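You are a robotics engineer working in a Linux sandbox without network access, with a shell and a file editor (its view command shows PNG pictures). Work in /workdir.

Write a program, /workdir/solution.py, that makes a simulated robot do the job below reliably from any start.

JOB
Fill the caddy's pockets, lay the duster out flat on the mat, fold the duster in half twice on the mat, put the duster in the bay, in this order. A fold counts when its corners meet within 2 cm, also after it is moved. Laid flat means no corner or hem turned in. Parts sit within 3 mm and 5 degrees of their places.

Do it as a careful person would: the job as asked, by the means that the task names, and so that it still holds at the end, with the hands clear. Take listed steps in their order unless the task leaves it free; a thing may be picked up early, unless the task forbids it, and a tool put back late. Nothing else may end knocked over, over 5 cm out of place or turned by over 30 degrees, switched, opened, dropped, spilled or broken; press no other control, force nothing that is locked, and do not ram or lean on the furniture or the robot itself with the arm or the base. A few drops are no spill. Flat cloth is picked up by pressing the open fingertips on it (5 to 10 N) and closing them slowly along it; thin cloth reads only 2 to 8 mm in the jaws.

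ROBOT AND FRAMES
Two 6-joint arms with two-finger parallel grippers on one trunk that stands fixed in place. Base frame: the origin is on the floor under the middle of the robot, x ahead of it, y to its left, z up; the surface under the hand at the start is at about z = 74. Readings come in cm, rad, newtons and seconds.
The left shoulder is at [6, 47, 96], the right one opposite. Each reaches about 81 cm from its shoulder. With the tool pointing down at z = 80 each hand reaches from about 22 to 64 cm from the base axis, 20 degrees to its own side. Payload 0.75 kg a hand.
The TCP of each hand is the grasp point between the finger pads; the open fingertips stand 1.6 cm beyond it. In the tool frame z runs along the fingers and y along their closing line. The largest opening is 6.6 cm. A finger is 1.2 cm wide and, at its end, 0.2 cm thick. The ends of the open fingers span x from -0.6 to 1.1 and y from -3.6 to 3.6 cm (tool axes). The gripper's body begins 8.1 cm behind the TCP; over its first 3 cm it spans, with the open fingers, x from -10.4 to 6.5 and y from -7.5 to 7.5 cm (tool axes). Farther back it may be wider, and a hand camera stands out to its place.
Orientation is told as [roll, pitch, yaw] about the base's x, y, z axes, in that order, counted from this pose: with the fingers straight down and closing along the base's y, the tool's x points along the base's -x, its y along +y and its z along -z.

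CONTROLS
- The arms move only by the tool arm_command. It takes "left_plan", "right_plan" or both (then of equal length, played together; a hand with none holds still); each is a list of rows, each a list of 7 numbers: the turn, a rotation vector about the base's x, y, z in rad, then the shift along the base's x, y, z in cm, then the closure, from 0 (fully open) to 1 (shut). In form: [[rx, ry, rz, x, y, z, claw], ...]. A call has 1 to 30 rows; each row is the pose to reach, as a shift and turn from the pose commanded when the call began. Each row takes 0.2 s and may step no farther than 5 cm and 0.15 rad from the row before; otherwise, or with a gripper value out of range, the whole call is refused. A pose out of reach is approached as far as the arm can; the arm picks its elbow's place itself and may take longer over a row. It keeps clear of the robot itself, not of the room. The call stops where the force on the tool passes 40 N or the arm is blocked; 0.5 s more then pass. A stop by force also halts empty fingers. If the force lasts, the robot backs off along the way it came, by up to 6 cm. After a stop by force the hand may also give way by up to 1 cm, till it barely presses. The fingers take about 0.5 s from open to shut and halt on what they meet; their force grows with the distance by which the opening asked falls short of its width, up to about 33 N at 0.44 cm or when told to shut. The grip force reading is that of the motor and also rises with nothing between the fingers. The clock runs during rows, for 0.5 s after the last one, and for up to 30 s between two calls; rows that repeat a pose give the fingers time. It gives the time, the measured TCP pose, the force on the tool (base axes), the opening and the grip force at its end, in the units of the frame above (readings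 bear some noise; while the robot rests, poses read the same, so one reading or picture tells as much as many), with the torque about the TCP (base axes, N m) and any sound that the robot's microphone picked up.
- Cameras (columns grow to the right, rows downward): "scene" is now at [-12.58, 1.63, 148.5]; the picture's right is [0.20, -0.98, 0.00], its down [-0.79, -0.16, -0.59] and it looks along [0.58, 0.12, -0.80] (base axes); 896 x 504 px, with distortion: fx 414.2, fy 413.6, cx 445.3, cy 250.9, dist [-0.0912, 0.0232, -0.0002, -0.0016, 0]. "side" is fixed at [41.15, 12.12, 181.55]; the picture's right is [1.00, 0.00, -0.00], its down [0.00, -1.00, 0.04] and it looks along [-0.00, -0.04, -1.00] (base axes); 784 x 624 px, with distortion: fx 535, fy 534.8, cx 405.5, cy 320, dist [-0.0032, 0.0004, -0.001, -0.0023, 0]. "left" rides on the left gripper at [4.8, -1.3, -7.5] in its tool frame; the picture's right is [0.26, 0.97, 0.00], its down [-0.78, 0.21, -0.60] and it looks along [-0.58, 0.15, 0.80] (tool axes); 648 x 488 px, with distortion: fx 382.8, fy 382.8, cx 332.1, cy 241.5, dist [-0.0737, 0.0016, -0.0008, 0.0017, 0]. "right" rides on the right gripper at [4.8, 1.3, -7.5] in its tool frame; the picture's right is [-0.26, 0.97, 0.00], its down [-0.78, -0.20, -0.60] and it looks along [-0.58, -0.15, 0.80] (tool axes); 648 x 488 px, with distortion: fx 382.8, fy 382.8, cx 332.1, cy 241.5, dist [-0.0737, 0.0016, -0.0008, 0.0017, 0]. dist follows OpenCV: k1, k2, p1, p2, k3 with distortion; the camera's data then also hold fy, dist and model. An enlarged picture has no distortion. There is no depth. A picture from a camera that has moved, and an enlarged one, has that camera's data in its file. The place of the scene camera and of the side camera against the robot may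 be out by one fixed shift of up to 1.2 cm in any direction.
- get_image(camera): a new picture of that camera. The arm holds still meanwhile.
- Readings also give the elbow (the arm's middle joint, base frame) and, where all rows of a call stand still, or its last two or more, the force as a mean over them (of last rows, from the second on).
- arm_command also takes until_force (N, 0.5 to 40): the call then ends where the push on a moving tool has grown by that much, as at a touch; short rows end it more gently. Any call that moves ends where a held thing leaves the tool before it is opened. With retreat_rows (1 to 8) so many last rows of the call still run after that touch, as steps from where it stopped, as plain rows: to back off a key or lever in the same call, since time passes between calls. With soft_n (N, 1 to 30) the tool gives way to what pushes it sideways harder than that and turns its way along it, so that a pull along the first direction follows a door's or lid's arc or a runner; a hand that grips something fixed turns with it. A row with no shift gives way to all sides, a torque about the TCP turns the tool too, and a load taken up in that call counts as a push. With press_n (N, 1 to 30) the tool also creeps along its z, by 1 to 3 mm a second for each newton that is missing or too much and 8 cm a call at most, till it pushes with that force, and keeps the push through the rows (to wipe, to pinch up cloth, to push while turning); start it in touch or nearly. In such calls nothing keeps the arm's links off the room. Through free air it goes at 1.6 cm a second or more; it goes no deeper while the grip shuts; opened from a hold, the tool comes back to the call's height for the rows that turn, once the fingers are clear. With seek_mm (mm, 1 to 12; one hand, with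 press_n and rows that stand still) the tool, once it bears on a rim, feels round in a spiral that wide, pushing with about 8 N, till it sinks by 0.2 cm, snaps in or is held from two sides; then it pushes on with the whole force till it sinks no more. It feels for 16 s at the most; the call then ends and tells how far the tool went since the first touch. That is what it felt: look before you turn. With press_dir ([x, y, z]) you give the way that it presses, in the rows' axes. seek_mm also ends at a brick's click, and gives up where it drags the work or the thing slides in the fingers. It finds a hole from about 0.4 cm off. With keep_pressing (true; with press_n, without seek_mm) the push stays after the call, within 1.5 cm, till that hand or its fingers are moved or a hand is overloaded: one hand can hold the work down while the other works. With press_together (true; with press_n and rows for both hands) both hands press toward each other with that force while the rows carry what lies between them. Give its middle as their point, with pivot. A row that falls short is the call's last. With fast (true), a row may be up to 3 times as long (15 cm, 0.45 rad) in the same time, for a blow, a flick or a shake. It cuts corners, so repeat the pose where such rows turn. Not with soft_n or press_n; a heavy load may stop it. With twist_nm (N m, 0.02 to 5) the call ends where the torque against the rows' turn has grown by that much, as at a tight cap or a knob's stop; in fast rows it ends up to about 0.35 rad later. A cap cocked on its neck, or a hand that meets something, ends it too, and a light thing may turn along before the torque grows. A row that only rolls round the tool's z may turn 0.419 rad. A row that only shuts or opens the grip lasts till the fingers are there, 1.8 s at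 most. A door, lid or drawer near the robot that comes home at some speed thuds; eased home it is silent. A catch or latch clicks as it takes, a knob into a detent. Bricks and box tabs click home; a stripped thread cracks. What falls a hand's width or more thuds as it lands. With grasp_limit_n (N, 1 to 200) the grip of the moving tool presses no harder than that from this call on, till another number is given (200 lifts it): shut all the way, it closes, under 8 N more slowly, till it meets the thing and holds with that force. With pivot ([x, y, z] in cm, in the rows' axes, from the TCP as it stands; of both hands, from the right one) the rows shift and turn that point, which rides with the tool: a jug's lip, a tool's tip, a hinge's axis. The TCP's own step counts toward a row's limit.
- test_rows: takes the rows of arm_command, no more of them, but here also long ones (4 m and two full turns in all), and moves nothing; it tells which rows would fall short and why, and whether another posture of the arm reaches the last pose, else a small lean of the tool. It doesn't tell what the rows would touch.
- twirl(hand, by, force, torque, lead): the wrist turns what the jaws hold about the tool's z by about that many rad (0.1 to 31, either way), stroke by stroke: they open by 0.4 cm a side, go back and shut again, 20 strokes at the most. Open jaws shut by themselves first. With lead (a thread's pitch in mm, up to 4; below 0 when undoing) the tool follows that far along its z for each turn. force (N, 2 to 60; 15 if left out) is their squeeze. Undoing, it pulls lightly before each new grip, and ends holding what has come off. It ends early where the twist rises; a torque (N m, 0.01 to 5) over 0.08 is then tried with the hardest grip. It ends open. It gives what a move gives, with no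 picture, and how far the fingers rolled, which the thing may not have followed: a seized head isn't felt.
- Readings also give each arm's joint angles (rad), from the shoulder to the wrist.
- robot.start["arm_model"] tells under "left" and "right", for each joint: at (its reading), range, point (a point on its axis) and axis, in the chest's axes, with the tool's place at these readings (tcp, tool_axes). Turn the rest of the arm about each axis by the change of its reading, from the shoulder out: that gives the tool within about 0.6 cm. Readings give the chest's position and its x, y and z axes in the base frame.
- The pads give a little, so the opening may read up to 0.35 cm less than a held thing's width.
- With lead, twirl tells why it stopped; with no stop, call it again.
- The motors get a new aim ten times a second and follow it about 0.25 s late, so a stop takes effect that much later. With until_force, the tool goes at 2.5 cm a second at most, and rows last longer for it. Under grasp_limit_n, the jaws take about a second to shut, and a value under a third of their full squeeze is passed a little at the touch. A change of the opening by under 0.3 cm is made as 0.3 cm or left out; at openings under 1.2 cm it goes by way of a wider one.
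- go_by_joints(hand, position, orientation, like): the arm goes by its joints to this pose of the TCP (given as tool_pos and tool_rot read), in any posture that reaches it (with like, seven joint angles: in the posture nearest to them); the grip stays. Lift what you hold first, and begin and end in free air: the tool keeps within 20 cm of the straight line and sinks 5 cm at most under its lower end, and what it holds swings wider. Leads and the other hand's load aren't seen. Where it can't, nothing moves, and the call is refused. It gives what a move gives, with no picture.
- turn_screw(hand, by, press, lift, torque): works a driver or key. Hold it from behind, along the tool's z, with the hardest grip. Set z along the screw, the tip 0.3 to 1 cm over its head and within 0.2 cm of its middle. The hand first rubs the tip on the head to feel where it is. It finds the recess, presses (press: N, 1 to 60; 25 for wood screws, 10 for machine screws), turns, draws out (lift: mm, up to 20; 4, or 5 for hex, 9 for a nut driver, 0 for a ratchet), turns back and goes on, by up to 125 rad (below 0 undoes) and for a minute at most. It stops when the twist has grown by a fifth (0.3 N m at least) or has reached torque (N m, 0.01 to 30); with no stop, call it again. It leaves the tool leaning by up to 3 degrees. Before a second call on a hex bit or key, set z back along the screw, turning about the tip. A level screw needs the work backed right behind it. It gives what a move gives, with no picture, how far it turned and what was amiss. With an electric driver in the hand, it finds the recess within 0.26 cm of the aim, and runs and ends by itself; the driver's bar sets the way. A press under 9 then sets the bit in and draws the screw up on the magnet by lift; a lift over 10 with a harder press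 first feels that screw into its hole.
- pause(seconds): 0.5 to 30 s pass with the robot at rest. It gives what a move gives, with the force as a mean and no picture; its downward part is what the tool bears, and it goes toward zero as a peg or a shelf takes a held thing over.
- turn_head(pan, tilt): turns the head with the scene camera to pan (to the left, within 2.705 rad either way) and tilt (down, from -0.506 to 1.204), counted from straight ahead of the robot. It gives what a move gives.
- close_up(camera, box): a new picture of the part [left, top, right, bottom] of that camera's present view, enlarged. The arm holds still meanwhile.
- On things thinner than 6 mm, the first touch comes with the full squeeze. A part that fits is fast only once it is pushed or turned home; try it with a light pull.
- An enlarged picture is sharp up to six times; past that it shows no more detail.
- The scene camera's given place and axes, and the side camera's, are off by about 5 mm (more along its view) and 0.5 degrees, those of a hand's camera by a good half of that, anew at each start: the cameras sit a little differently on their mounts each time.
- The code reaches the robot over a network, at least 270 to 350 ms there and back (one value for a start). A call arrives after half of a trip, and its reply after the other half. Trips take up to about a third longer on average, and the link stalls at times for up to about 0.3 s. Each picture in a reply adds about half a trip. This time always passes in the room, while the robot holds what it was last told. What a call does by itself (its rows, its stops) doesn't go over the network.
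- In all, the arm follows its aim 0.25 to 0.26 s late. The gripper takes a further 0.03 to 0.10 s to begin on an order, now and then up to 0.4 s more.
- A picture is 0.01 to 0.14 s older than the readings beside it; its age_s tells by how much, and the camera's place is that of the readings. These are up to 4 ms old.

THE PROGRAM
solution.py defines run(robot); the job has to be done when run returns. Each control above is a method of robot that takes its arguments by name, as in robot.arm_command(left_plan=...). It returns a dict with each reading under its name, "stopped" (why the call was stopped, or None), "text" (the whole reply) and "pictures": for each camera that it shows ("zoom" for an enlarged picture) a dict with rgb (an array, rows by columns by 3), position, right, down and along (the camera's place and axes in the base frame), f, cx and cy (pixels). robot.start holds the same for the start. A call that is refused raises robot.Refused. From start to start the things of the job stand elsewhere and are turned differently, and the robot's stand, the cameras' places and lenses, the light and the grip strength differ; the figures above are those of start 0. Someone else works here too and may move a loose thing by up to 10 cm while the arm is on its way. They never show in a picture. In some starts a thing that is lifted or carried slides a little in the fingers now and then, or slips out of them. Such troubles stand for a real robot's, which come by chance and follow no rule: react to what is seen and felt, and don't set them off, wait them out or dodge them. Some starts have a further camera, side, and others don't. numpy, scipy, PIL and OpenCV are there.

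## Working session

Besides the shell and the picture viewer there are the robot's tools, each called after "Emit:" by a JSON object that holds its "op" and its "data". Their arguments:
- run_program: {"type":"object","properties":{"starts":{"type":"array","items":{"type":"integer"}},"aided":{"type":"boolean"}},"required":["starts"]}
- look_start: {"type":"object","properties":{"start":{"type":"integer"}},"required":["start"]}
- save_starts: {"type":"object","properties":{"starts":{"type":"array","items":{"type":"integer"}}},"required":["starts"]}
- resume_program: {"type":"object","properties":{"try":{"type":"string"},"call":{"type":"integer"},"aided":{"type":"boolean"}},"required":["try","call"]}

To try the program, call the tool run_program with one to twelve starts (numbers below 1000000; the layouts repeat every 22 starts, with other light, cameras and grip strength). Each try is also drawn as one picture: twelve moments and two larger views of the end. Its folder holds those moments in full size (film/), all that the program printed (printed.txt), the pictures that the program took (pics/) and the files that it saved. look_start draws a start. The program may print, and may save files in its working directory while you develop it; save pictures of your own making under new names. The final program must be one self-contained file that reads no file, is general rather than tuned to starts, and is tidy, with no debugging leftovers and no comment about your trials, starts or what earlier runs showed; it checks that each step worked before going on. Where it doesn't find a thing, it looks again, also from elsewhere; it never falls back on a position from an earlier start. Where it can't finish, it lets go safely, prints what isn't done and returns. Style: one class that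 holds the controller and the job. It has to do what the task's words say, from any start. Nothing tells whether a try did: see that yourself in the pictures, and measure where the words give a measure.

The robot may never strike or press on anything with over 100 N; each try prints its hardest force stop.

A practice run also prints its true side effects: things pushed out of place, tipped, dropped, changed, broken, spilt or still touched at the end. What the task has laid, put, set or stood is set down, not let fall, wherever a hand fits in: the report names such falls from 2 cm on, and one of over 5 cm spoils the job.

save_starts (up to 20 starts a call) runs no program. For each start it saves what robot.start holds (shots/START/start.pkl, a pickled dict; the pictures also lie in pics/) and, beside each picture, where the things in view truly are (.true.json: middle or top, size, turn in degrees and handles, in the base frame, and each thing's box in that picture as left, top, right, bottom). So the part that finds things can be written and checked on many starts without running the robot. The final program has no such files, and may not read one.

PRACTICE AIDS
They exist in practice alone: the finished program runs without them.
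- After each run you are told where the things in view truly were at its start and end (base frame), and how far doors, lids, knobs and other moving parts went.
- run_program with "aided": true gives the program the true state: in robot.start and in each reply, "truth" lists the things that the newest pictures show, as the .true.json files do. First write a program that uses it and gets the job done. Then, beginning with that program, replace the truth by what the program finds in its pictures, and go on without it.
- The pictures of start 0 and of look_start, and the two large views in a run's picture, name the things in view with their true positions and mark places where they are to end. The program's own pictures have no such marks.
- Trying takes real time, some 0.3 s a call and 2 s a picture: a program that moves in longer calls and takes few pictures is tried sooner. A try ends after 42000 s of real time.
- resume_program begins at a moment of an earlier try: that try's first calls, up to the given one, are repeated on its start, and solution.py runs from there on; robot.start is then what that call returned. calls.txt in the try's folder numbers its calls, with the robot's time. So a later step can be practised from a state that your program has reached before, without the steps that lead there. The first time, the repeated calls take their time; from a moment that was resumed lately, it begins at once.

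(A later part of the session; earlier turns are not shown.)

```bash
cd /workdir; wc -l src/*.py dev/u3.py dev/g1.py dev/build.py; cat src/f_duster.py
```

```text
   398 src/a_geom.py
   207 src/b_cloth.py
   324 src/c_parts.py
   214 src/d_ctrl.py
   319 src/e_caddy.py
   604 src/f_duster.py
   136 dev/u3.py
    35 dev/g1.py
     3 dev/build.py
  2240 total

    # ------------------------------------------------------------ handling cloth

    def tip(self, hand):
        place, axes = self.pose(hand)
        return place + tip_offset(axes)

    def is_clear(self, place, axes, gap):
        """Whether the gripper keeps off the table, the robot's deck and the back of the bench."""
        points = body(place, axes, gap)
        x, height = points[:, 0], points[:, 2] - TABLE
        base = min(norm(points[:, :2] - arm.shoulder[:2]).min() for arm in self.arms.values())
        return not (np.any(height[16:] < 0.7) or np.any((x < 18.3) & (height < 9.5)) or base < 11.8
                    or np.any((x > self.mat.centre[0] + 22 + 0.3 * height) & (height < 28)))

    def stance(self, hand, spot, yaw, lean=0.0, gap=4.5, roll=0.0):
        """A pose with the fingertips at the spot, leaning as near to the given angle as can be."""
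        blocks = [block for block in self.blocks() if block[2] > FLOOR]
        for tried in sorted(np.arange(-0.5, 0.78, 0.06), key=lambda angle: abs(angle - lean)):
            pose = tip_pose(spot, tool_axes(yaw, tried, roll))
            if reaches(self.arms[hand], *pose) and self.is_clear(*pose, gap) and clearance(body(*pose, gap), blocks) > 0.8:
                return pose
        return None

    def reaching(self, hand, spot, height, axes, ahead=(1.0, 0.0)):
        """A pose with the fingertips at the spot. As far as need be, they tip ahead or away from the shoulder."""
        spot = at_height(spot, height)
        out = unit((spot - self.arms[hand].shoulder)[:2])
        twist = wrap(heading(out) - heading(-across(axes[:2, 1])))
        for short, (tip, tilt, share) in product(np.arange(0, 30, 1.5), WAYS_TO_REACH):
            tipped = turn(level(-tilt * across(out))) @ turn(level(-tip * across(ahead))) @ about_z(share * twist) @ axes
            pose = tip_pose(spot - level(short * out), tipped)
            if reaches(self.arms[hand], *pose) and self.is_clear(*pose, 0.0):
                return pose
        return self.goal(hand)

    def carry(self, paths, speed=14.0, **options):
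        """Lead the fingertips through waypoints (spot, height, axes)."""
        return self.travel({hand: [self.reaching(hand, *point) for point in path] for hand, path in paths.items()},
                           speed=speed, **options)

    def lay_down(self, paths, speed=14.0):
        """Carry the fingertips down through waypoints, making up on the way for how high they really are."""
        for points in zip(*paths.values()):
            poses = {hand: self.reaching(hand, *point) for hand, point in zip(paths, points)}
            self.travel({hand: [(place + (self.goal(hand)[0] - self.pose(hand)[0]) * UP, axes)]
                         for hand, (place, axes) in poses.items()}, speed=speed)

    def correct(self, poses, deeper=0.0):
        """Add what the tools lack of these poses to their command."""
        paths = {}
        for hand, (place, axes) in poses.items():
            now, goal = self.pose(hand), self.goal(hand)
            paths[hand] = [(goal[0] + place - now[0] - deeper * UP, axes @ now[1].T @ goal[1])]
        self.travel(paths, speed=6, rest=1)

    def come_down(self, poses, gap, clear=8.0):
        """Bring open fingers over these poses, and gently down into them."""
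        paths = {}
        for hand, (place, axes) in poses.items():
            start = self.goal(hand)[0]
            paths[hand] = [(np.r_[start[:2], max(start[2], place[2] + clear)],), (place + clear * UP, axes, gap),
                           (place + 1.5 * UP,)]
        self.travel(paths, rest=1)
        self.correct(poses, -0.6)
        self.correct(poses)

    def gather(self, slides, stride=0.65, lead=0, **options):
        """Shut the fingers slowly along the cloth, while each hand slides as given, so many rows ahead of them."""
        paths = {}
        for hand, slide in slides.items():
            place, gap = self.goal(hand)[0], self.gap[hand]
            steps = [gap] * (4 if options else 1) + list(np.arange(gap - stride, 1.58, -stride)) + [1.3, 0.55, 0.0]
            paths[hand] = [(place + slide * (1 - later / gap), None, step)
                           for step, later in zip(steps, steps[lead:] + [0.0] * lead)]
        if not self.travel(paths, **options):
            self.travel({hand: [(None, None, 0.0)] for hand in slides}, rest=2)

    def holds_cloth(self, hand):
        return self.opening(hand) > 0.08

    def take_up(self, hands):
        """Raise a pinch a little, and grip anew where the fingers have jammed short of full force."""
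        low = {hand: self.pose(hand)[0] for hand in hands}
        self.travel({hand: [(self.goal(hand)[0] + 2.8 * UP,)] for hand in hands}, speed=8, rest=1)
        for hand in hands:
            self.aim[hand][0][2] = self.reading(hand)[0][2] + 0.7
        for _ in range(3):
            weak = [hand for hand in hands if self.holds_cloth(hand) and self.state[hand + "_grasp_force"] < 12]
            if not weak:
                break
            self.travel({hand: [(low[hand] + 0.3 * UP,), (), (None, None, 1.3), (None, None, 0.0), self.goal(hand)]
                         for hand in weak}, rest=1)

    def pinch(self, poses, gap=4.5, inward=None):
        """Press the open fingertips on the cloth and pinch it up. True if every hand has it.

        Of two hands, each keeps its inner finger still, so that they don't pull against one another.
        A hand that comes up empty tries again, harder, and a little nearer to the inward point.
        """
        middle, empty = np.mean([place for place, _ in poses.values()], 0), dict(poses)
        for force in (4, 7, 9):
            self.come_down(empty, gap)
            self.gather({hand: level(axes[:, 1]) * (axes[:, 1] @ unit(level(middle - place))) * (gap / 2 - 0.1)
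                         for hand, (place, axes) in empty.items()}, **pressing(force))
            self.take_up(empty)
            empty = {hand: (place if inward is None else place + level(unit(inward - place[:2])), axes)
                     for hand, (place, axes) in empty.items() if not self.holds_cloth(hand)}
            if not empty:
                break
        return all(map(self.holds_cloth, poses))

    def straddle(self, poses, gap=5.0, clear=6.0):
        """Shut the fingers on what stands up between them, without pressing on the cloth below."""
        self.come_down(poses, gap, clear)
        self.gather({hand: 0.0 for hand in poses})
        self.take_up(poses)

    def lift_off(self, *hands):
        """Take hands that have been pressing straight up from where they have got to."""
        for hand in hands:
            self.aim[hand] = self.reading(hand)
        self.park(*hands)

    def draw_along(self, hand, spot, shift, floor=0.0):
        """Press the shut fingers on the cloth and draw it along as it lies. False if that is out of reach."""
        shoulder = self.arms[hand].shoulder[:2]
        farthest = max((spot, spot + shift), key=lambda point: norm(point - shoulder))
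        pose = self.stance(hand, at_height(farthest, floor + 0.4), heading(farthest - shoulder), gap=0.0)
        if pose is None:
            return False
        self.come_down({hand: (pose[0] + level(spot - farthest), pose[1])}, 0.0, 5.0)
        self.travel({hand: [(), (), (), (self.goal(hand)[0] + level(shift + 0.4 * unit(shift)),)]},
                    speed=7, rest=1, **pressing(3))
        self.lift_off(hand)
        return True

    def draw_right(self, shape, y):
        """Draw folded cloth to the right as it lies, till its middle is no farther left than this. Its new shape."""
        for _ in range(3):
            if shape is None or shape.centre[1] < y + 1.5:
                break
            spot = shape.corners[2:].mean(0) + 5 * across(toward(shape.yaw))
            any(self.draw_along(hand, spot, np.array([0, y - shape.centre[1]])) for hand in (RIGHT, LEFT))
            shape = self.see_shape()
        return shape

    def smooth_out(self, sweeps, further=0.0):
        """Set pinches down and open the fingers along the cloth, so that it lies flat again."""
        self.correct({hand: (self.pose(hand)[0] + (TABLE + 0.15 - self.tip(hand)[2]) * UP, self.pose(hand)[1])
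                      for hand in sweeps}, 0.3)
        self.travel({hand: [(self.goal(hand)[0] + level(sweep), None, 4.5)] for hand, sweep in sweeps.items()}, rows=4, rest=1)
        if further:
            self.travel({hand: [(self.goal(hand)[0] + [0, further * SIDE[hand], 0],)] for hand in sweeps}, speed=6, rest=1)
        self.park(*sweeps)

    def put_back(self, *hands):
        self.smooth_out({hand: np.zeros(2) for hand in hands})

    def let_go(self, hands, sweep):
        """Open the fingers and draw them out of a crease, tipping it over."""
        paths = {}
        for hand in hands:
            place = self.goal(hand)[0]
            paths[hand] = [(None, None, 2.0), (place + 1.3 * UP,), (place + np.r_[sweep, 1.8], None, 3.0),
                           (place + np.r_[1.2 * sweep, 7],)]
        self.travel(paths, speed=8)
        self.park(*hands)

    # ------------------------------------------------------------ opening the duster

    def see_duster(self):
        """The duster's outline and shape from an enlarged picture, looking round for it if need be."""
        bench, region = square(self.mat.centre, [25, 62]), square(self.work_centre(False), [25, 30])
        for _ in range(3):
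            duster = find_duster(self.scene(at_height(region, 0.0)), bench)
            if duster and duster.whole:
                break
            duster = find_duster(self.scene(), bench)
            if duster:
                region = square(duster.centre, 27)
            else:
                self.park(*SIDE)
        for hand, aside in product(SIDE, (10, 30)):
            if duster is None:
                view = self.look_down(hand, self.work_centre(False) + [0, aside * SIDE[hand]])
                duster = view and find_duster(view, bench)
        return duster

    def work_centre(self, on_mat=True):
        """The place for the open duster that both arms reach best: wholly on the mat, or anywhere near it."""
        room = np.full(2, MAT_HALF - CLOTH / 2 - 1.5) if on_mat else np.array([5.5, 14.0])
        return np.clip([43.5, 0.0], self.mat.centre - room, self.mat.centre + room)

    def pinch_near(self, hand, duster, tip, yaw, lean=0.0, within=1.5, room=0.95):
        """The best pinch at a tip of the outline, with both fingertips this far on the cloth, and its cost."""
        offsets = np.mgrid[-7:7.1:0.35, -7:7.1:0.35].reshape(2, -1).T
        middles = tip.spot + offsets[depth_in(duster.outline, tip.spot + offsets) > room + 0.3]
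        parallax = np.clip(4 * tip.rough - 0.6, 0, 1.5) * unit(tip.spot - duster.view.place[:2])
        options = []
        for change in np.linspace(-within, within, 13):
            ends = square([0, 0], [0.6, 2.1], yaw + change)
            depth = depth_in(duster.outline, middles + np.vstack([ends, ends + parallax])[:, None]).min(0)
            costs = norm(middles - tip.spot) + 6 * np.maximum(room - depth, 0)
            if len(costs):
                options.append((costs.min() + 3 * abs(change) / (1 + within), middles[costs.argmin()], yaw + change))
        for cost, middle, facing in sorted(options, key=lambda option: option[0]):
            pose = self.stance(hand, at_height(middle, 0.3), facing, lean)
            if pose:
                return Bag(pose=pose, cost=cost)
        return None

    def pinch_pair(self, duster, tips, **options):
        """Pinches for both hands at two tips, or None. They close along their line if there is room for it."""
        line = np.pi / 2 + wrap(heading(tips[LEFT].spot - tips[RIGHT].spot) - np.pi / 2)
        if abs(line - np.pi / 2) > 1.9:
            return None
        for facing, lean in ((False, 0.0), (True, 0.3), (True, 0.7)):
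            grips = {hand: self.pinch_near(hand, duster, tips[hand], line - np.pi * ((hand == LEFT) if facing else 0.5),
                                           lean, **options) for hand in SIDE}
            if all(grips.values()):
                left, right = (grip.pose for grip in grips.values())
                if cdist(body(*left, 4.5), body(*right, 4.5)).min() > 3 and (facing or norm(left[0] - right[0]) > 21):
                    return Bag(poses={LEFT: left, RIGHT: right}, facing=facing, costs=[grip.cost for grip in grips.values()])
        return None

    def hem_pinches(self, duster, shape):
        """Pinches on the near hem of a duster that is mostly open, just in from its corners, or None."""
        if duster.area < 0.76 * CLOTH ** 2 or shape.skew > 0.35 or shape.sides[1] < CLOTH - 3:
            return None
        tips = {}
        for hand, corner in ((LEFT, 1), (RIGHT, 2)):
            along = unit(shape.corners[3 - corner] - shape.corners[corner])
            axes = np.array([along, SIDE[hand] * across(along)])
            near = duster.outline[norm(duster.outline - shape.corners[corner]) < shape.blunt[corner] + 3]
            tips[hand] = Bag(spot=((near @ axes.T).min(0) + [3.3, 1.1]) @ axes, rough=0.0)
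        return self.pinch_pair(duster, tips, within=0.4, room=0.3)

    def best_pair(self, duster, tips, whim):
        """The best two-handed pass that the arms can make, or None. With some whim it isn't always the same."""
        pairs = [(pair_merit(duster, a, b) + whim * self.dice.random(), a, b)
                 for a, b in permutations(tips, 2) if norm(a.spot - b.spot) > 14]
        best = None
        for merit, a, b in sorted(pairs, key=lambda pair: -pair[0])[:24]:
            hold = self.pinch_pair(duster, {LEFT: a, RIGHT: b}) if best is None or merit > best.merit else None
            if hold:
                hold.merit = merit - 0.02 * sum(max(cost - 3.5, 0) for cost in hold.costs)
                hold.way = np.sign((duster.centre - a.spot) @ across(a.spot - b.spot))
                if best is None or hold.merit > best.merit:
                    best = hold
        return best

    def best_single(self, duster, tips):
        """The tip that is most likely a corner, as a hand and its pinch."""
        for tip in sorted(tips, key=lambda tip: -tip.odds - 0.02 * norm(tip.spot - duster.centre)):
            for hand in SIDE:
                grip = self.pinch_near(hand, duster, tip, heading(tip.spot - self.arms[hand].shoulder[:2]))
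                if grip:
                    return hand, grip.pose
        return None

    def apart(self, hold, lines, roll=0.0):
        """Waypoints for both hands at the ends of level lines (centre, height, and heading if not along y)."""
        paths, lean = {hand: [] for hand in SIDE}, float(np.interp(hold.width, [12, 22], [0.75, 0.3]))
< truncated lines 276-325 >
...]
        axes = tool_axes(heading(start - self.arms[hand].shoulder[:2]))
        self.carry({hand: [(self.tip(hand), 15.0, pose[1]), ((self.tip(hand)[:2] + start) / 2, 36.0, axes),
                           (start, 36.0, axes)]}, speed=16)
        self.lay_down({hand: [(start + part * (end - start), height, axes)
                              for part, height in ((0.5, 19.0), (0.9, 4.5), (1.0, 1.5))]})
        self.smooth_out({hand: 1.5 * unit(end - start)})
        self.laid = [end, end]

    def bend_back(self, shape, corner):
        """Grip a corner that stands up by its faces and bend it the other way, so that it stays flat."""
        inward, options = bisector(shape, corner), []
        spot = shape.corners[corner] + 1.9 * inward
        for hand, side in product(SIDE, (1, -1)):
            yaw, shoulder = heading(side * across(inward)), self.arms[hand].shoulder[:2]
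            pose, twist = self.stance(hand, at_height(spot, 0.45), yaw, gap=5.0), abs(wrap(yaw - heading(spot - shoulder)))
            if pose and twist < 2.2:
                options.append((twist + 3 * abs(pose[1][2, 0]) + 0.05 * norm(spot + 12 * inward - shoulder), hand, pose))
        if not options:
            return False
        _, hand, pose = min(options, key=itemgetter(0))
        self.straddle({hand: pose})
        if not self.holds_cloth(hand):
            self.park(hand)
            return True
        for stroke in (((2, 6), (8, 6), (12, 2), (13, 0.7)), ((9, 5), (3, 4.5), (-0.5, 2), (-0.5, 0.8))):
            points = [(spot + reach * inward, height, pose[1]) for reach, height in stroke]
            self.carry({hand: points[:-1]}, speed=12)
            self.lay_down({hand: points[-1:]}, 6)
        self.let_go([hand], -1.5 * inward)
        return True

    def tug(self, shape):
        """Draw out a pleat that shortens one side of an otherwise open duster. False if there is none."""
        side = int(shape.sides.argmin())
        lack, ends = CLOTH - shape.sides[side], [side, (side + 1) % 4]
        if not 0.8 < lack < 5.5 or np.sort(shape.sides)[1] < CLOTH - 1.3 or shape.blunt.max() > 1.5:
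            return False
        short, other = sorted(ends, key=lambda corner: norm(shape.corners[corner] - shape.corners[corner - 2]))
        spot = shape.corners[short] + 2.8 * bisector(shape, short)
        shift = (lack + 0.3) * unit(shape.corners[short] - shape.corners[other])
        return self.draw_along(LEFT if spot[1] > 0 else RIGHT, spot, shift)

    def open_further(self, duster, passes):
        """One pass toward a flat duster, chosen by how it lies and by the passes before it. Its kind.

        A corner or hem that is tucked under stays so until the duster has been turned over.
        """
        shape, kinds = duster.shape, [kind for kind, _ in passes]
        corner = standing_corner(duster, shape)
        if corner is not None and "bend" not in kinds[-1:] and self.bend_back(shape, corner):
            return "bend"
        if "tug" not in kinds[-2:] and self.tug(shape):
            return "tug"
        circling = len(kinds) >= 9 and "rough" not in kinds[-9:]
        hold = None if circling or self.laid is None else self.hem_pinches(duster, shape)
        if hold:
            trailing = cdist(shape.corners, np.linspace(*self.laid, 20)).min(1) > 15
            spreads = [kind for kind in kinds if kind not in ("bend", "tug")]
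            tucked = np.any(shape.blunt[trailing] > 1.15) and spreads[-1:] != ["turn"]
            turning = tucked or spreads[-2:] == ["hem", "hem"]
            self.spread(duster, hold, 1 if turning else -1, not turning)
            return "turn" if turning else "hem"
        areas = [area for _, area in passes[-3:]]
        stuck = len(areas) == 3 and duster.area < min(areas[0] + 20, 0.7 * CLOTH ** 2) and "trail" not in kinds[-3:]
        tips = outline_tips(duster, self.laid)
        hold = None if stuck or self.laid is None else self.best_pair(duster, tips, 0.1 * min(kinds[-3:].count("rough"), 2))
        if hold:
            self.spread(duster, hold, hold.way, False)
            return "rough"
        single = self.best_single(duster, tips)
        if single:
            self.trail(duster, *single)
        return "trail"

    def draw_onto_mat(self, shape):
        """Draw the flat duster to its place by a spot near its leading hem, chosen so that it ends square."""
        rim = square([0, 0], CLOTH / 2 - 2.3)
        options = []
        for home in np.linspace(rim, np.roll(rim, -1, 0), 6, endpoint=False).reshape(-1, 2):
            arm = about_z(shape.yaw)[:2, :2] @ home
            shift = self.work_centre() + home - shape.centre - arm
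            yaw = shape.yaw + across(arm) @ shift / (arm @ arm + 125 + norm(shift) * norm(arm) / 2)
            options.append((10 * abs(yaw) - 3 * unit(arm) @ unit(shift), shape.centre + arm, shift))
        return any(self.draw_along(LEFT if spot[1] + shift[1] / 2 > 0 else RIGHT, spot, shift)
                   for _, spot, shift in sorted(options, key=itemgetter(0))[:6])

    def lay_flat(self):
        """Open the duster pass by pass till it lies flat on the mat. The pinches for its first fold, or None."""
        passes, draws = [], 0
        while self.time_spent() < 1:
            duster = self.see_duster()
            if duster is None:
                return None
            if is_flat(duster.shape):
                poses = self.first_fold_pinches(duster.shape)
                if poses:
                    return poses
                draws += 1
                if draws % 4 and self.draw_onto_mat(duster.shape):
                    continue
            passes.append((self.open_further(duster, passes), duster.area))
        return None

    def time_spent(self):
        return (time.monotonic() - self.began) / TIME_LIMIT

    # ------------------------------------------------------------ folding

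    def is_on_mat(self, shape, over=0.5):
        return bool(np.abs((shape.corners - self.mat.centre) @ about_z(self.mat.yaw)[:2, :2]).max() < MAT_HALF + over)

    def first_fold_pinches(self, shape):
        """Pinches at both ends of the flat duster's middle line, or None if it doesn't lie right."""
        if not self.is_on_mat(shape) or abs(shape.yaw) > 0.35:
            return None
        ends, yaws = middle_line(shape)
        poses = {hand: self.stance(hand, at_height(ends[hand] + 2.2 * toward(yaws[hand]), 0.3), yaws[hand], 0.3)
                 for hand in SIDE}
        return poses if all(poses.values()) else None

    def fold_lengthwise(self, poses):
        """Hang the duster from its middle line and lay it down with the crease toward the robot."""
        if not self.pinch(poses):
            self.put_back(*SIDE)
            return
        hold, end = Bag(facing=True), np.array([max(self.mat.centre[0] - 14, 34.0), self.work_centre()[1]])
        self.hang_between(hold, end + [19, 0], 15.5, speed=10, rest=3)
        self.lay_down(self.apart(hold, [(end + [back, 0], height)
                                        for back, height in ((14, 11.5), (8, 9.5), (1.5, 4.5), (0, 3.2), (0, 1.0))]), 10)
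        self.let_go(SIDE, np.array([-3.5, 0]))
        self.laid = [end + [0, side * hold.width / 2] for side in (1, -1)]

    def grip_across(self, strip):
        """Take the strip by its middle. True if the hand has both its layers.

        A pinch takes only the upper layer, except at the crease. So a ridge is raised there first;
        it runs across both layers, and the fingers then close on it at the strip's middle.
        """
        middle, crease = strip.corners.mean(0), strip.corners[1:3].mean(0) + 1.2 * toward(strip.yaw)
        crease = self.stance(RIGHT, at_height(crease, 0.3), strip.yaw, gap=WIDE_GAP)
        ridge = self.stance(RIGHT, at_height(middle, 0.45), strip.yaw)
        if not (crease and ridge and self.pinch({RIGHT: crease}, WIDE_GAP, middle)):
            self.park(RIGHT)
            return False
        self.travel({RIGHT: [(crease[0] + 4 * UP,), (crease[0] + 0.5 * UP,), (None, None, 2.0), (crease[0] + 6 * UP,)]}, speed=7)
        self.straddle({RIGHT: ridge}, 4.5, 5.0)
        if self.opening(RIGHT) < FOUR_PLIES:
            self.put_back(RIGHT)
            return False
        return True

    def lead(self, end, yaw, points, speed=10):
        """Lead a crease to the right, through points (distance before the end, height, roll)."""
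        back = across(toward(yaw))
        self.lay_down({RIGHT: [(end + before * back, height, tool_axes(yaw, 0.0, roll), back)
                               for before, height, roll in points]}, speed)

    def fold_across(self):
        """Hang the strip from its middle and lay it down with the new crease toward the caddy."""
        start, end = self.tip(RIGHT)[:2], np.maximum(self.mat.centre - [9.5, 12], [38, -18])
        self.carry({RIGHT: [(start, 11.0, self.goal(RIGHT)[1]), (end + [0, 22], 16.0, tool_axes(0.0), (0, 1))]}, speed=10, rest=3)
        self.lead(end, 0.0, ((19, 12.5, 0.18), (7, 8.5, 0.42), (1.5, 3.4, 0.6), (0, 1.2, 0.6)))
        self.let_go([RIGHT], np.array([0, -3.5]))
        self.laid = [end + [side * CLOTH / 4, 0] for side in (1, -1)]

    def see_shape(self):
        duster = self.see_duster()
        return duster and duster.shape

    def fold_strip(self, strip):
        """Bring the strip within the right hand's reach and fold it in half. False if it couldn't be gripped."""
        strip = self.draw_right(strip, -3.0)
        for _ in range(2):
            if not (strip and has_shape(strip, CLOTH / 2, CLOTH - 2.5, 4.0)):
                break
            if self.grip_across(strip):
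                self.fold_across()
                return True
            strip = self.see_shape()
        return False

    def is_neat(self, packet):
        """Whether the packet's corners meet. As time runs short, a worse packet is better than none."""
        return corner_gap(packet) < CORNER_GAP + 8 * max(self.time_spent() - 0.7, 0)

    def fold_twice(self):
        """Lay the duster flat and fold it, beginning anew where a fold goes wrong. The packet's shape, or None."""
        for poses in iter(self.lay_flat, None):
            self.fold_lengthwise(poses)
            strip = self.see_shape()
            if strip and is_strip(strip) and self.is_on_mat(strip) and self.fold_strip(strip):
                packet = self.see_shape()
                if self.is_neat(packet) and self.is_on_mat(packet, 1.5):
                    return packet
        return None

    # ------------------------------------------------------------ stowing

    def bay_centre(self):
        return placed(self.caddy, [BAY_MIDDLE, 0, 0])[:2]

    def scoop(self, packet):
        """Grip the packet at its last crease: one finger pins it while the other slides in. True with all layers."""
        gap, inward = 4.1, across(toward(packet.yaw))
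        pose = self.stance(RIGHT, at_height(packet.corners[2:].mean(0) + 0.75 * inward, 0.4), packet.yaw, gap=gap, roll=0.05)
        if pose is None:
            return False
        self.come_down({RIGHT: pose}, gap, 5.0)
        self.gather({RIGHT: level(gap / 2 * inward)}, 0.5, 1, **pressing(3))
        self.take_up([RIGHT])
        if self.opening(RIGHT) < FOUR_PLIES:
            self.lay_down({RIGHT: [(self.tip(RIGHT), 1.2, pose[1])]}, 6)
            self.let_go([RIGHT], -2.0 * inward)
            return False
        return True

    def lay_in_bay(self, packet):
        """Lead the packet low over the bench, so that its layers keep together, and into the bay."""
        yaw, start = heading(self.caddy[1][:, 0]), self.tip(RIGHT)[:2]
        end, back = self.bay_centre() + about_z(yaw)[:2, :2] @ [0.6, -5.7], across(toward(yaw))
        self.carry({RIGHT: [(start + [0.2 * (end[0] - start[0]), -3], 4.0, tool_axes(packet.yaw, 0.0, 0.3), back),
                            ([end[0], max(start[1] - 14, end[1] + 25)], 6.0, tool_axes(yaw, 0.0, 0.6), back)]}, speed=10)
        self.lay_down({RIGHT: [(end + before * back, height, tool_axes(yaw, 0.0, 0.6), back)
                               for before, height in ((20, 7.0), (8, 7.0), (2.5, 4.6), (0, 1.7))]}, 9)
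        self.let_go([RIGHT], -2.0 * back)

    def see_in_bay(self):
        """The shape of the duster in the bay as the hand's camera shows it, or None."""
        bay, yaw = self.bay_centre(), heading(self.caddy[1][:, 0])
        view = self.look_down(RIGHT, bay)
        duster = view and find_duster(view, square(bay + toward(yaw), BAY_HALF + 2, yaw), FLOOR + 0.4)
        return duster and duster.shape

    def settle_in_bay(self):
        """The packet's shape if it lies within the bay, else None. One that touches a wall is drawn off it first."""
        for over in (-0.2, 0.2, 0.5):
            packet = self.see_in_bay()
            if corner_gap(packet) == np.inf:
                break
            if (np.abs((packet.outline - self.bay_centre()) @ self.caddy[1][:2, :2]) - BAY_HALF).max() < over:
                return packet
            self.draw_along(RIGHT, packet.centre, self.bay_centre() - packet.centre, FLOOR)
        return None

    def stow(self, packet):
        """Put the packet in the bay. Its shape there, or None."""
        packet = self.draw_right(packet, 4.5)
        for _ in range(4):
            if corner_gap(packet) > 2 * CORNER_GAP and not self.is_neat(packet):
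                break
            if self.locate_caddy() and self.scoop(packet):
                self.lay_in_bay(packet)
                return self.settle_in_bay()
            packet = self.see_shape()
        return None

    # ------------------------------------------------------------ the whole job

    def prepare(self):
        """Level the scene camera and calibrate both arms on the mat."""
        self.park(LEFT, RIGHT)
        if not self.find_table():
            return False
        for hand in (RIGHT, LEFT):
            calibrated = self.calibrate(hand)
            self.park(hand)
            if not calibrated:
                return False
        return True

    def work(self):
        """Do the steps in their order. What is left undone, or None."""
        if not self.prepare():
            return "all of the job, as the mat wasn't seen well enough"
        if not self.fill_caddy():
            missing = ", ".join(part.name for part in PARTS if self.caddy is None or not self.is_seated(part))
            return f"filling the pockets ({missing}), and all the steps with the duster"
        for packet in iter(self.fold_twice, None):
            packet = self.stow(packet)
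            if self.is_neat(packet):
                gap = corner_gap(packet)
                return f"a neat fold, as the corners seem to lie {gap:.1f} cm apart" if gap > CORNER_GAP else None
        return "laying the duster flat, folding it twice and putting it in the bay"


def run(robot):
    job = CaddyJob(robot)
    undone_steps = job.work()
    job.park(LEFT, RIGHT)
    print(f"Not done: {undone_steps}." if undone_steps else "The job is done.")
```

```bash
cd /workdir; cat src/d_ctrl.py
```

```text
# ---------------------------------------------------------------- the job

class CaddyJob:
    """The controller of the two arms and the cameras, and the job that they do."""

    def __init__(self, robot):
        self.robot = robot
        self.state = robot.start
        chest = np.array(self.state["chest position"], float)
        self.arms = {hand: arm_shape(self.state["arm_model"][hand], chest, SIDE[hand]) for hand in SIDE}
        self.aim = {hand: self.reading(hand) for hand in SIDE}
        self.gap = {hand: self.state[hand + "_opening"] for hand in SIDE}
        self.posture = {hand: [float(angle) for angle in self.state[hand + "_joint angles"]] for hand in SIDE}
        self.frame = {name: view_of(picture) for name, picture in self.state["pictures"].items()}
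        self.scene_fix = (np.eye(3), np.zeros(3))
        self.shots = {hand: [] for hand in SIDE}
        self.mat = None
        self.caddy = None
        self.found = {}
        self.doubted = set()
        self.handled = Counter()
        self.failures = Counter()
        self.laid = None
        self.dice = np.random.default_rng(0)
        self.began = time.monotonic()

    # ------------------------------------------------------------ moving

    def call(self, control, **arguments):
        try:
            reply = getattr(self.robot, control)(**arguments)
        except self.robot.Refused as refusal:
            return {"stopped": "refused", "text": str(refusal)}
        if "left_tool_pos" in reply:
            self.state = reply
        return reply

    def note(self, text):
        print(text)

    def reading(self, hand):
        return (np.array(self.state[hand + "_tool_pos"], float),
                Rotation.from_euler("xyz", self.state[hand + "_tool_rot"]).as_matrix() @ DOWNWARD)

    def pose(self, hand):
        """Where the tool really is."""
        return true_pose(self.arms[hand], *self.reading(hand))

    def goal(self, hand):
        """Where the tool is told to be; it trails this by friction and load."""
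        return true_pose(self.arms[hand], *self.aim[hand])

    def opening(self, hand):
        return self.state[hand + "_opening"]

    def travel(self, paths, speed=18.0, rows=1, rest=0, **options):
        """Lead hands through waypoints (place, axes, gap); None keeps a value. True unless stopped."""
        route = [{hand: (*self.goal(hand), self.gap[hand]) for hand in paths}]
        for points in zip(*paths.values()):
            ends = {hand: [old if new is None else new for old, new in zip(route[-1][hand], (*point, None, None, None))]
                    for hand, point in zip(paths, points)}
            route += rows_between(self.arms, route[-1], ends, speed * ROW_TIME, 0.13, rows)
        plan, last = [], {hand: (*self.aim[hand], self.gap[hand]) for hand in paths}
        for row in route[1:]:
            ends = {hand: (*motor_pose(self.arms[hand], place, axes), gap) for hand, (place, axes, gap) in row.items()}
            plan += rows_between(self.arms, last, ends, 4.9, 0.146, 1)
            last = ends
        plan += plan[-1:] * rest
        return all(self.play(plan[first:first + 30], options) for first in range(0, len(plan), 30))

    def play(self, rows, options):
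        plans = {hand + "_plan": [] for hand in rows[0]}
        for row in rows:
            for hand, (place, axes, gap) in row.items():
                change = np.r_[turn_of(axes @ self.aim[hand][1].T), place - self.aim[hand][0]]
                plans[hand + "_plan"].append([*change.tolist(), float(np.clip(1 - gap / FULL_GAP, 0, 1))])
        reply = self.call("arm_command", **plans, **options)
        stopped = reply["stopped"] or "out of reach" in reply["text"]
        if stopped:
            self.call("pause", seconds=0.5)
        for hand, (place, axes, gap) in rows[-1].items():
            self.aim[hand] = self.reading(hand) if stopped else (place, axes)
            self.gap[hand] = gap
        return not stopped

    def move(self, hand, place=None, axes=None, gap=None, **options):
        return self.travel({hand: [(place, axes, gap)]}, **options)

    def shift(self, hand, offset, **options):
        return self.move(hand, self.goal(hand)[0] + offset, **options)

    def making_up(self, hand, pose):
        """The command for a pose, with what the tool now lacks of its command added."""
        now, goal = self.pose(hand), self.goal(hand)
        return goal[0] + pose[0] - now[0], pose[1] @ now[1].T @ goal[1]

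    def steer(self, hand, pose, **options):
        return self.move(hand, *self.making_up(hand, pose), rest=1, **options)

    def home(self, hand):
        return self.arms[hand].shoulder + [24.0, 6.0 * SIDE[hand], 6.0]

    def way_home(self, hand):
        place, axes = self.goal(hand)
        return [(np.r_[place[:2], max(place[2], TABLE + 15)], axes), (), (self.home(hand), tool_axes(0.0), FULL_GAP)]

    def park(self, *hands):
        """Take hands up and out of the scene camera's view of the table; by its joints, an arm that is stuck."""
        self.travel({hand: self.way_home(hand) for hand in hands}, speed=22, rest=1)
        for hand in hands:
            if norm(self.pose(hand)[0] - self.home(hand)) > 8:
                self.travel({hand: self.way_home(hand)}, speed=22, rest=1)
            if norm(self.pose(hand)[0] - self.home(hand)) > 8:
                self.call("go_by_joints", hand=hand, position=self.home(hand).tolist(), orientation=[0, 0, 0],
                          like=self.posture[hand])
            if norm(self.reading(hand)[0] - self.aim[hand][0]) > 1.2:
                self.call("pause", seconds=0.5)
                self.aim[hand] = self.reading(hand)

    # ------------------------------------------------------------ looking

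    def grab(self, camera, box=None):
        if box is None:
            self.frame[camera] = view_of(self.call("get_image", camera=camera)["pictures"][camera])
            return self.frame[camera]
        return view_of(self.call("close_up", camera=camera, box=box)["pictures"]["zoom"])

    def levelled(self, view):
        rotation, shift = self.scene_fix
        return posed(view, view.place + shift, rotation @ view.axes)

    def scene(self, points=None):
        """A picture of the scene camera: all of its view, or enlarged round these points."""
        if points is None:
            return self.levelled(self.grab("scene"))
        whole = self.levelled(self.frame["scene"])
        pixels = project(whole, points).reshape(-1, 2)
        size = np.array(whole.rgb.shape[1::-1])
        low = np.clip(pixels.min(0), 0, size - 40)
        high = np.clip(pixels.max(0), low + 39, size)
        return self.levelled(self.grab("scene", [int(value) for value in np.r_[low, high]]))

    def shoot(self, hand):
        return Bag(view=self.grab(hand), reading=self.reading(hand))

    def glance(self, hand):
        return hand_view(self.arms[hand], self.shoot(hand))

    # ------------------------------------------------------------ calibrating

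    def find_table(self):
        """Face the mat and level the scene camera on it."""
        for pan, tilt in ((-0.1, 0.9), (0.4, 0.8), (-0.6, 0.8), (0.0, 0.6)):
            self.call("turn_head", pan=pan, tilt=tilt)
            self.call("pause", seconds=0.5)
            self.mat = find_mat(self.scene())
            if self.mat is None:
                continue
            view = self.scene(at_height(square(self.mat.centre, 22), 0.0))
            found = align_to_mat(view, self.mat, at_height(self.mat.centre, 0.0), True)
            if found:
                self.scene_fix = (found[0].axes @ view.axes.T, found[0].place - view.place)
                return True
        return False

    def mat_viewpoints(self, hand, count):
        """Poses, as unlike one another as can be, from which the hand's camera sees the mat."""
        arm, rng, poses = self.arms[hand], np.random.default_rng(0), []
        for _ in range(4000):
            place = at_height(self.mat.centre + rng.uniform([-22, -40], [12, 40]), rng.uniform(17, 27))
            axes = tool_axes(heading(place - arm.shoulder) + rng.uniform(-1.3, 1.3), rng.uniform(-0.3, 0.7))
            sight = axes @ [-0.45, 0, 0.89]
            spot = place[:2] - sight[:2] * (place[2] - TABLE + 3) / sight[2]
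            if (np.abs(spot - self.mat.centre).max() < 14 and place[0] > 27 and place[1] * SIDE[hand] > -14
                    and reaches(arm, place, axes, 1.5)):
                poses.append((place, axes))
        angles = np.array([inverse(arm, *pose) for pose in poses]) * [2, 1, 1, 1, 1, 0.6]
        chosen = [int(norm(angles - np.median(angles, 0)).argmin())]
        while len(chosen) < count:
            chosen.append(int(norm(angles[:, None] - angles[chosen]).min(1).argmax()))
        order = chosen[:1]
        while len(order) < count:
            order.append(min(set(chosen) - set(order), key=lambda k: norm(angles[k] - angles[order[-1]])))
        return [poses[k] for k in order]

    def refit_arm(self, hand):
        """Find the joint offsets, base shift and camera mount that explain all pictures of the mat."""
        arm, shots = self.arms[hand], self.shots[hand]
        doubt = np.repeat([0.04, 0.04, 0.9, 0.3, 0.006], 3)

        def residuals(errors):
            parts = [errors / doubt]
            for shot in shots:
                view = hand_view(arm, shot, errors)
                parts += [turn_of(view.axes @ shot.true.axes.T) / 0.0015, (view.place - shot.true.place) / 0.06]
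            return np.concatenate(parts)

        fit = least_squares(residuals, arm.errors, loss="soft_l1", f_scale=2.0, x_scale=doubt)
        arm.errors = fit.x
        return float(np.median(np.abs(fit.fun[15:])))

    def calibrate(self, hand):
        arm = self.arms[hand]
        for place, axes in self.mat_viewpoints(hand, 8):
            self.move(hand, place, axes, FULL_GAP, speed=22, rest=3)
            shot = self.shoot(hand)
            found = align_to_mat(hand_view(arm, shot), self.mat, self.pose(hand)[0], len(self.shots[hand]) < 3)
            if found:
                shot.true = found[0]
                self.shots[hand].append(shot)
                spread = self.refit_arm(hand)
        return len(self.shots[hand]) >= 5 and spread < 1.5
```

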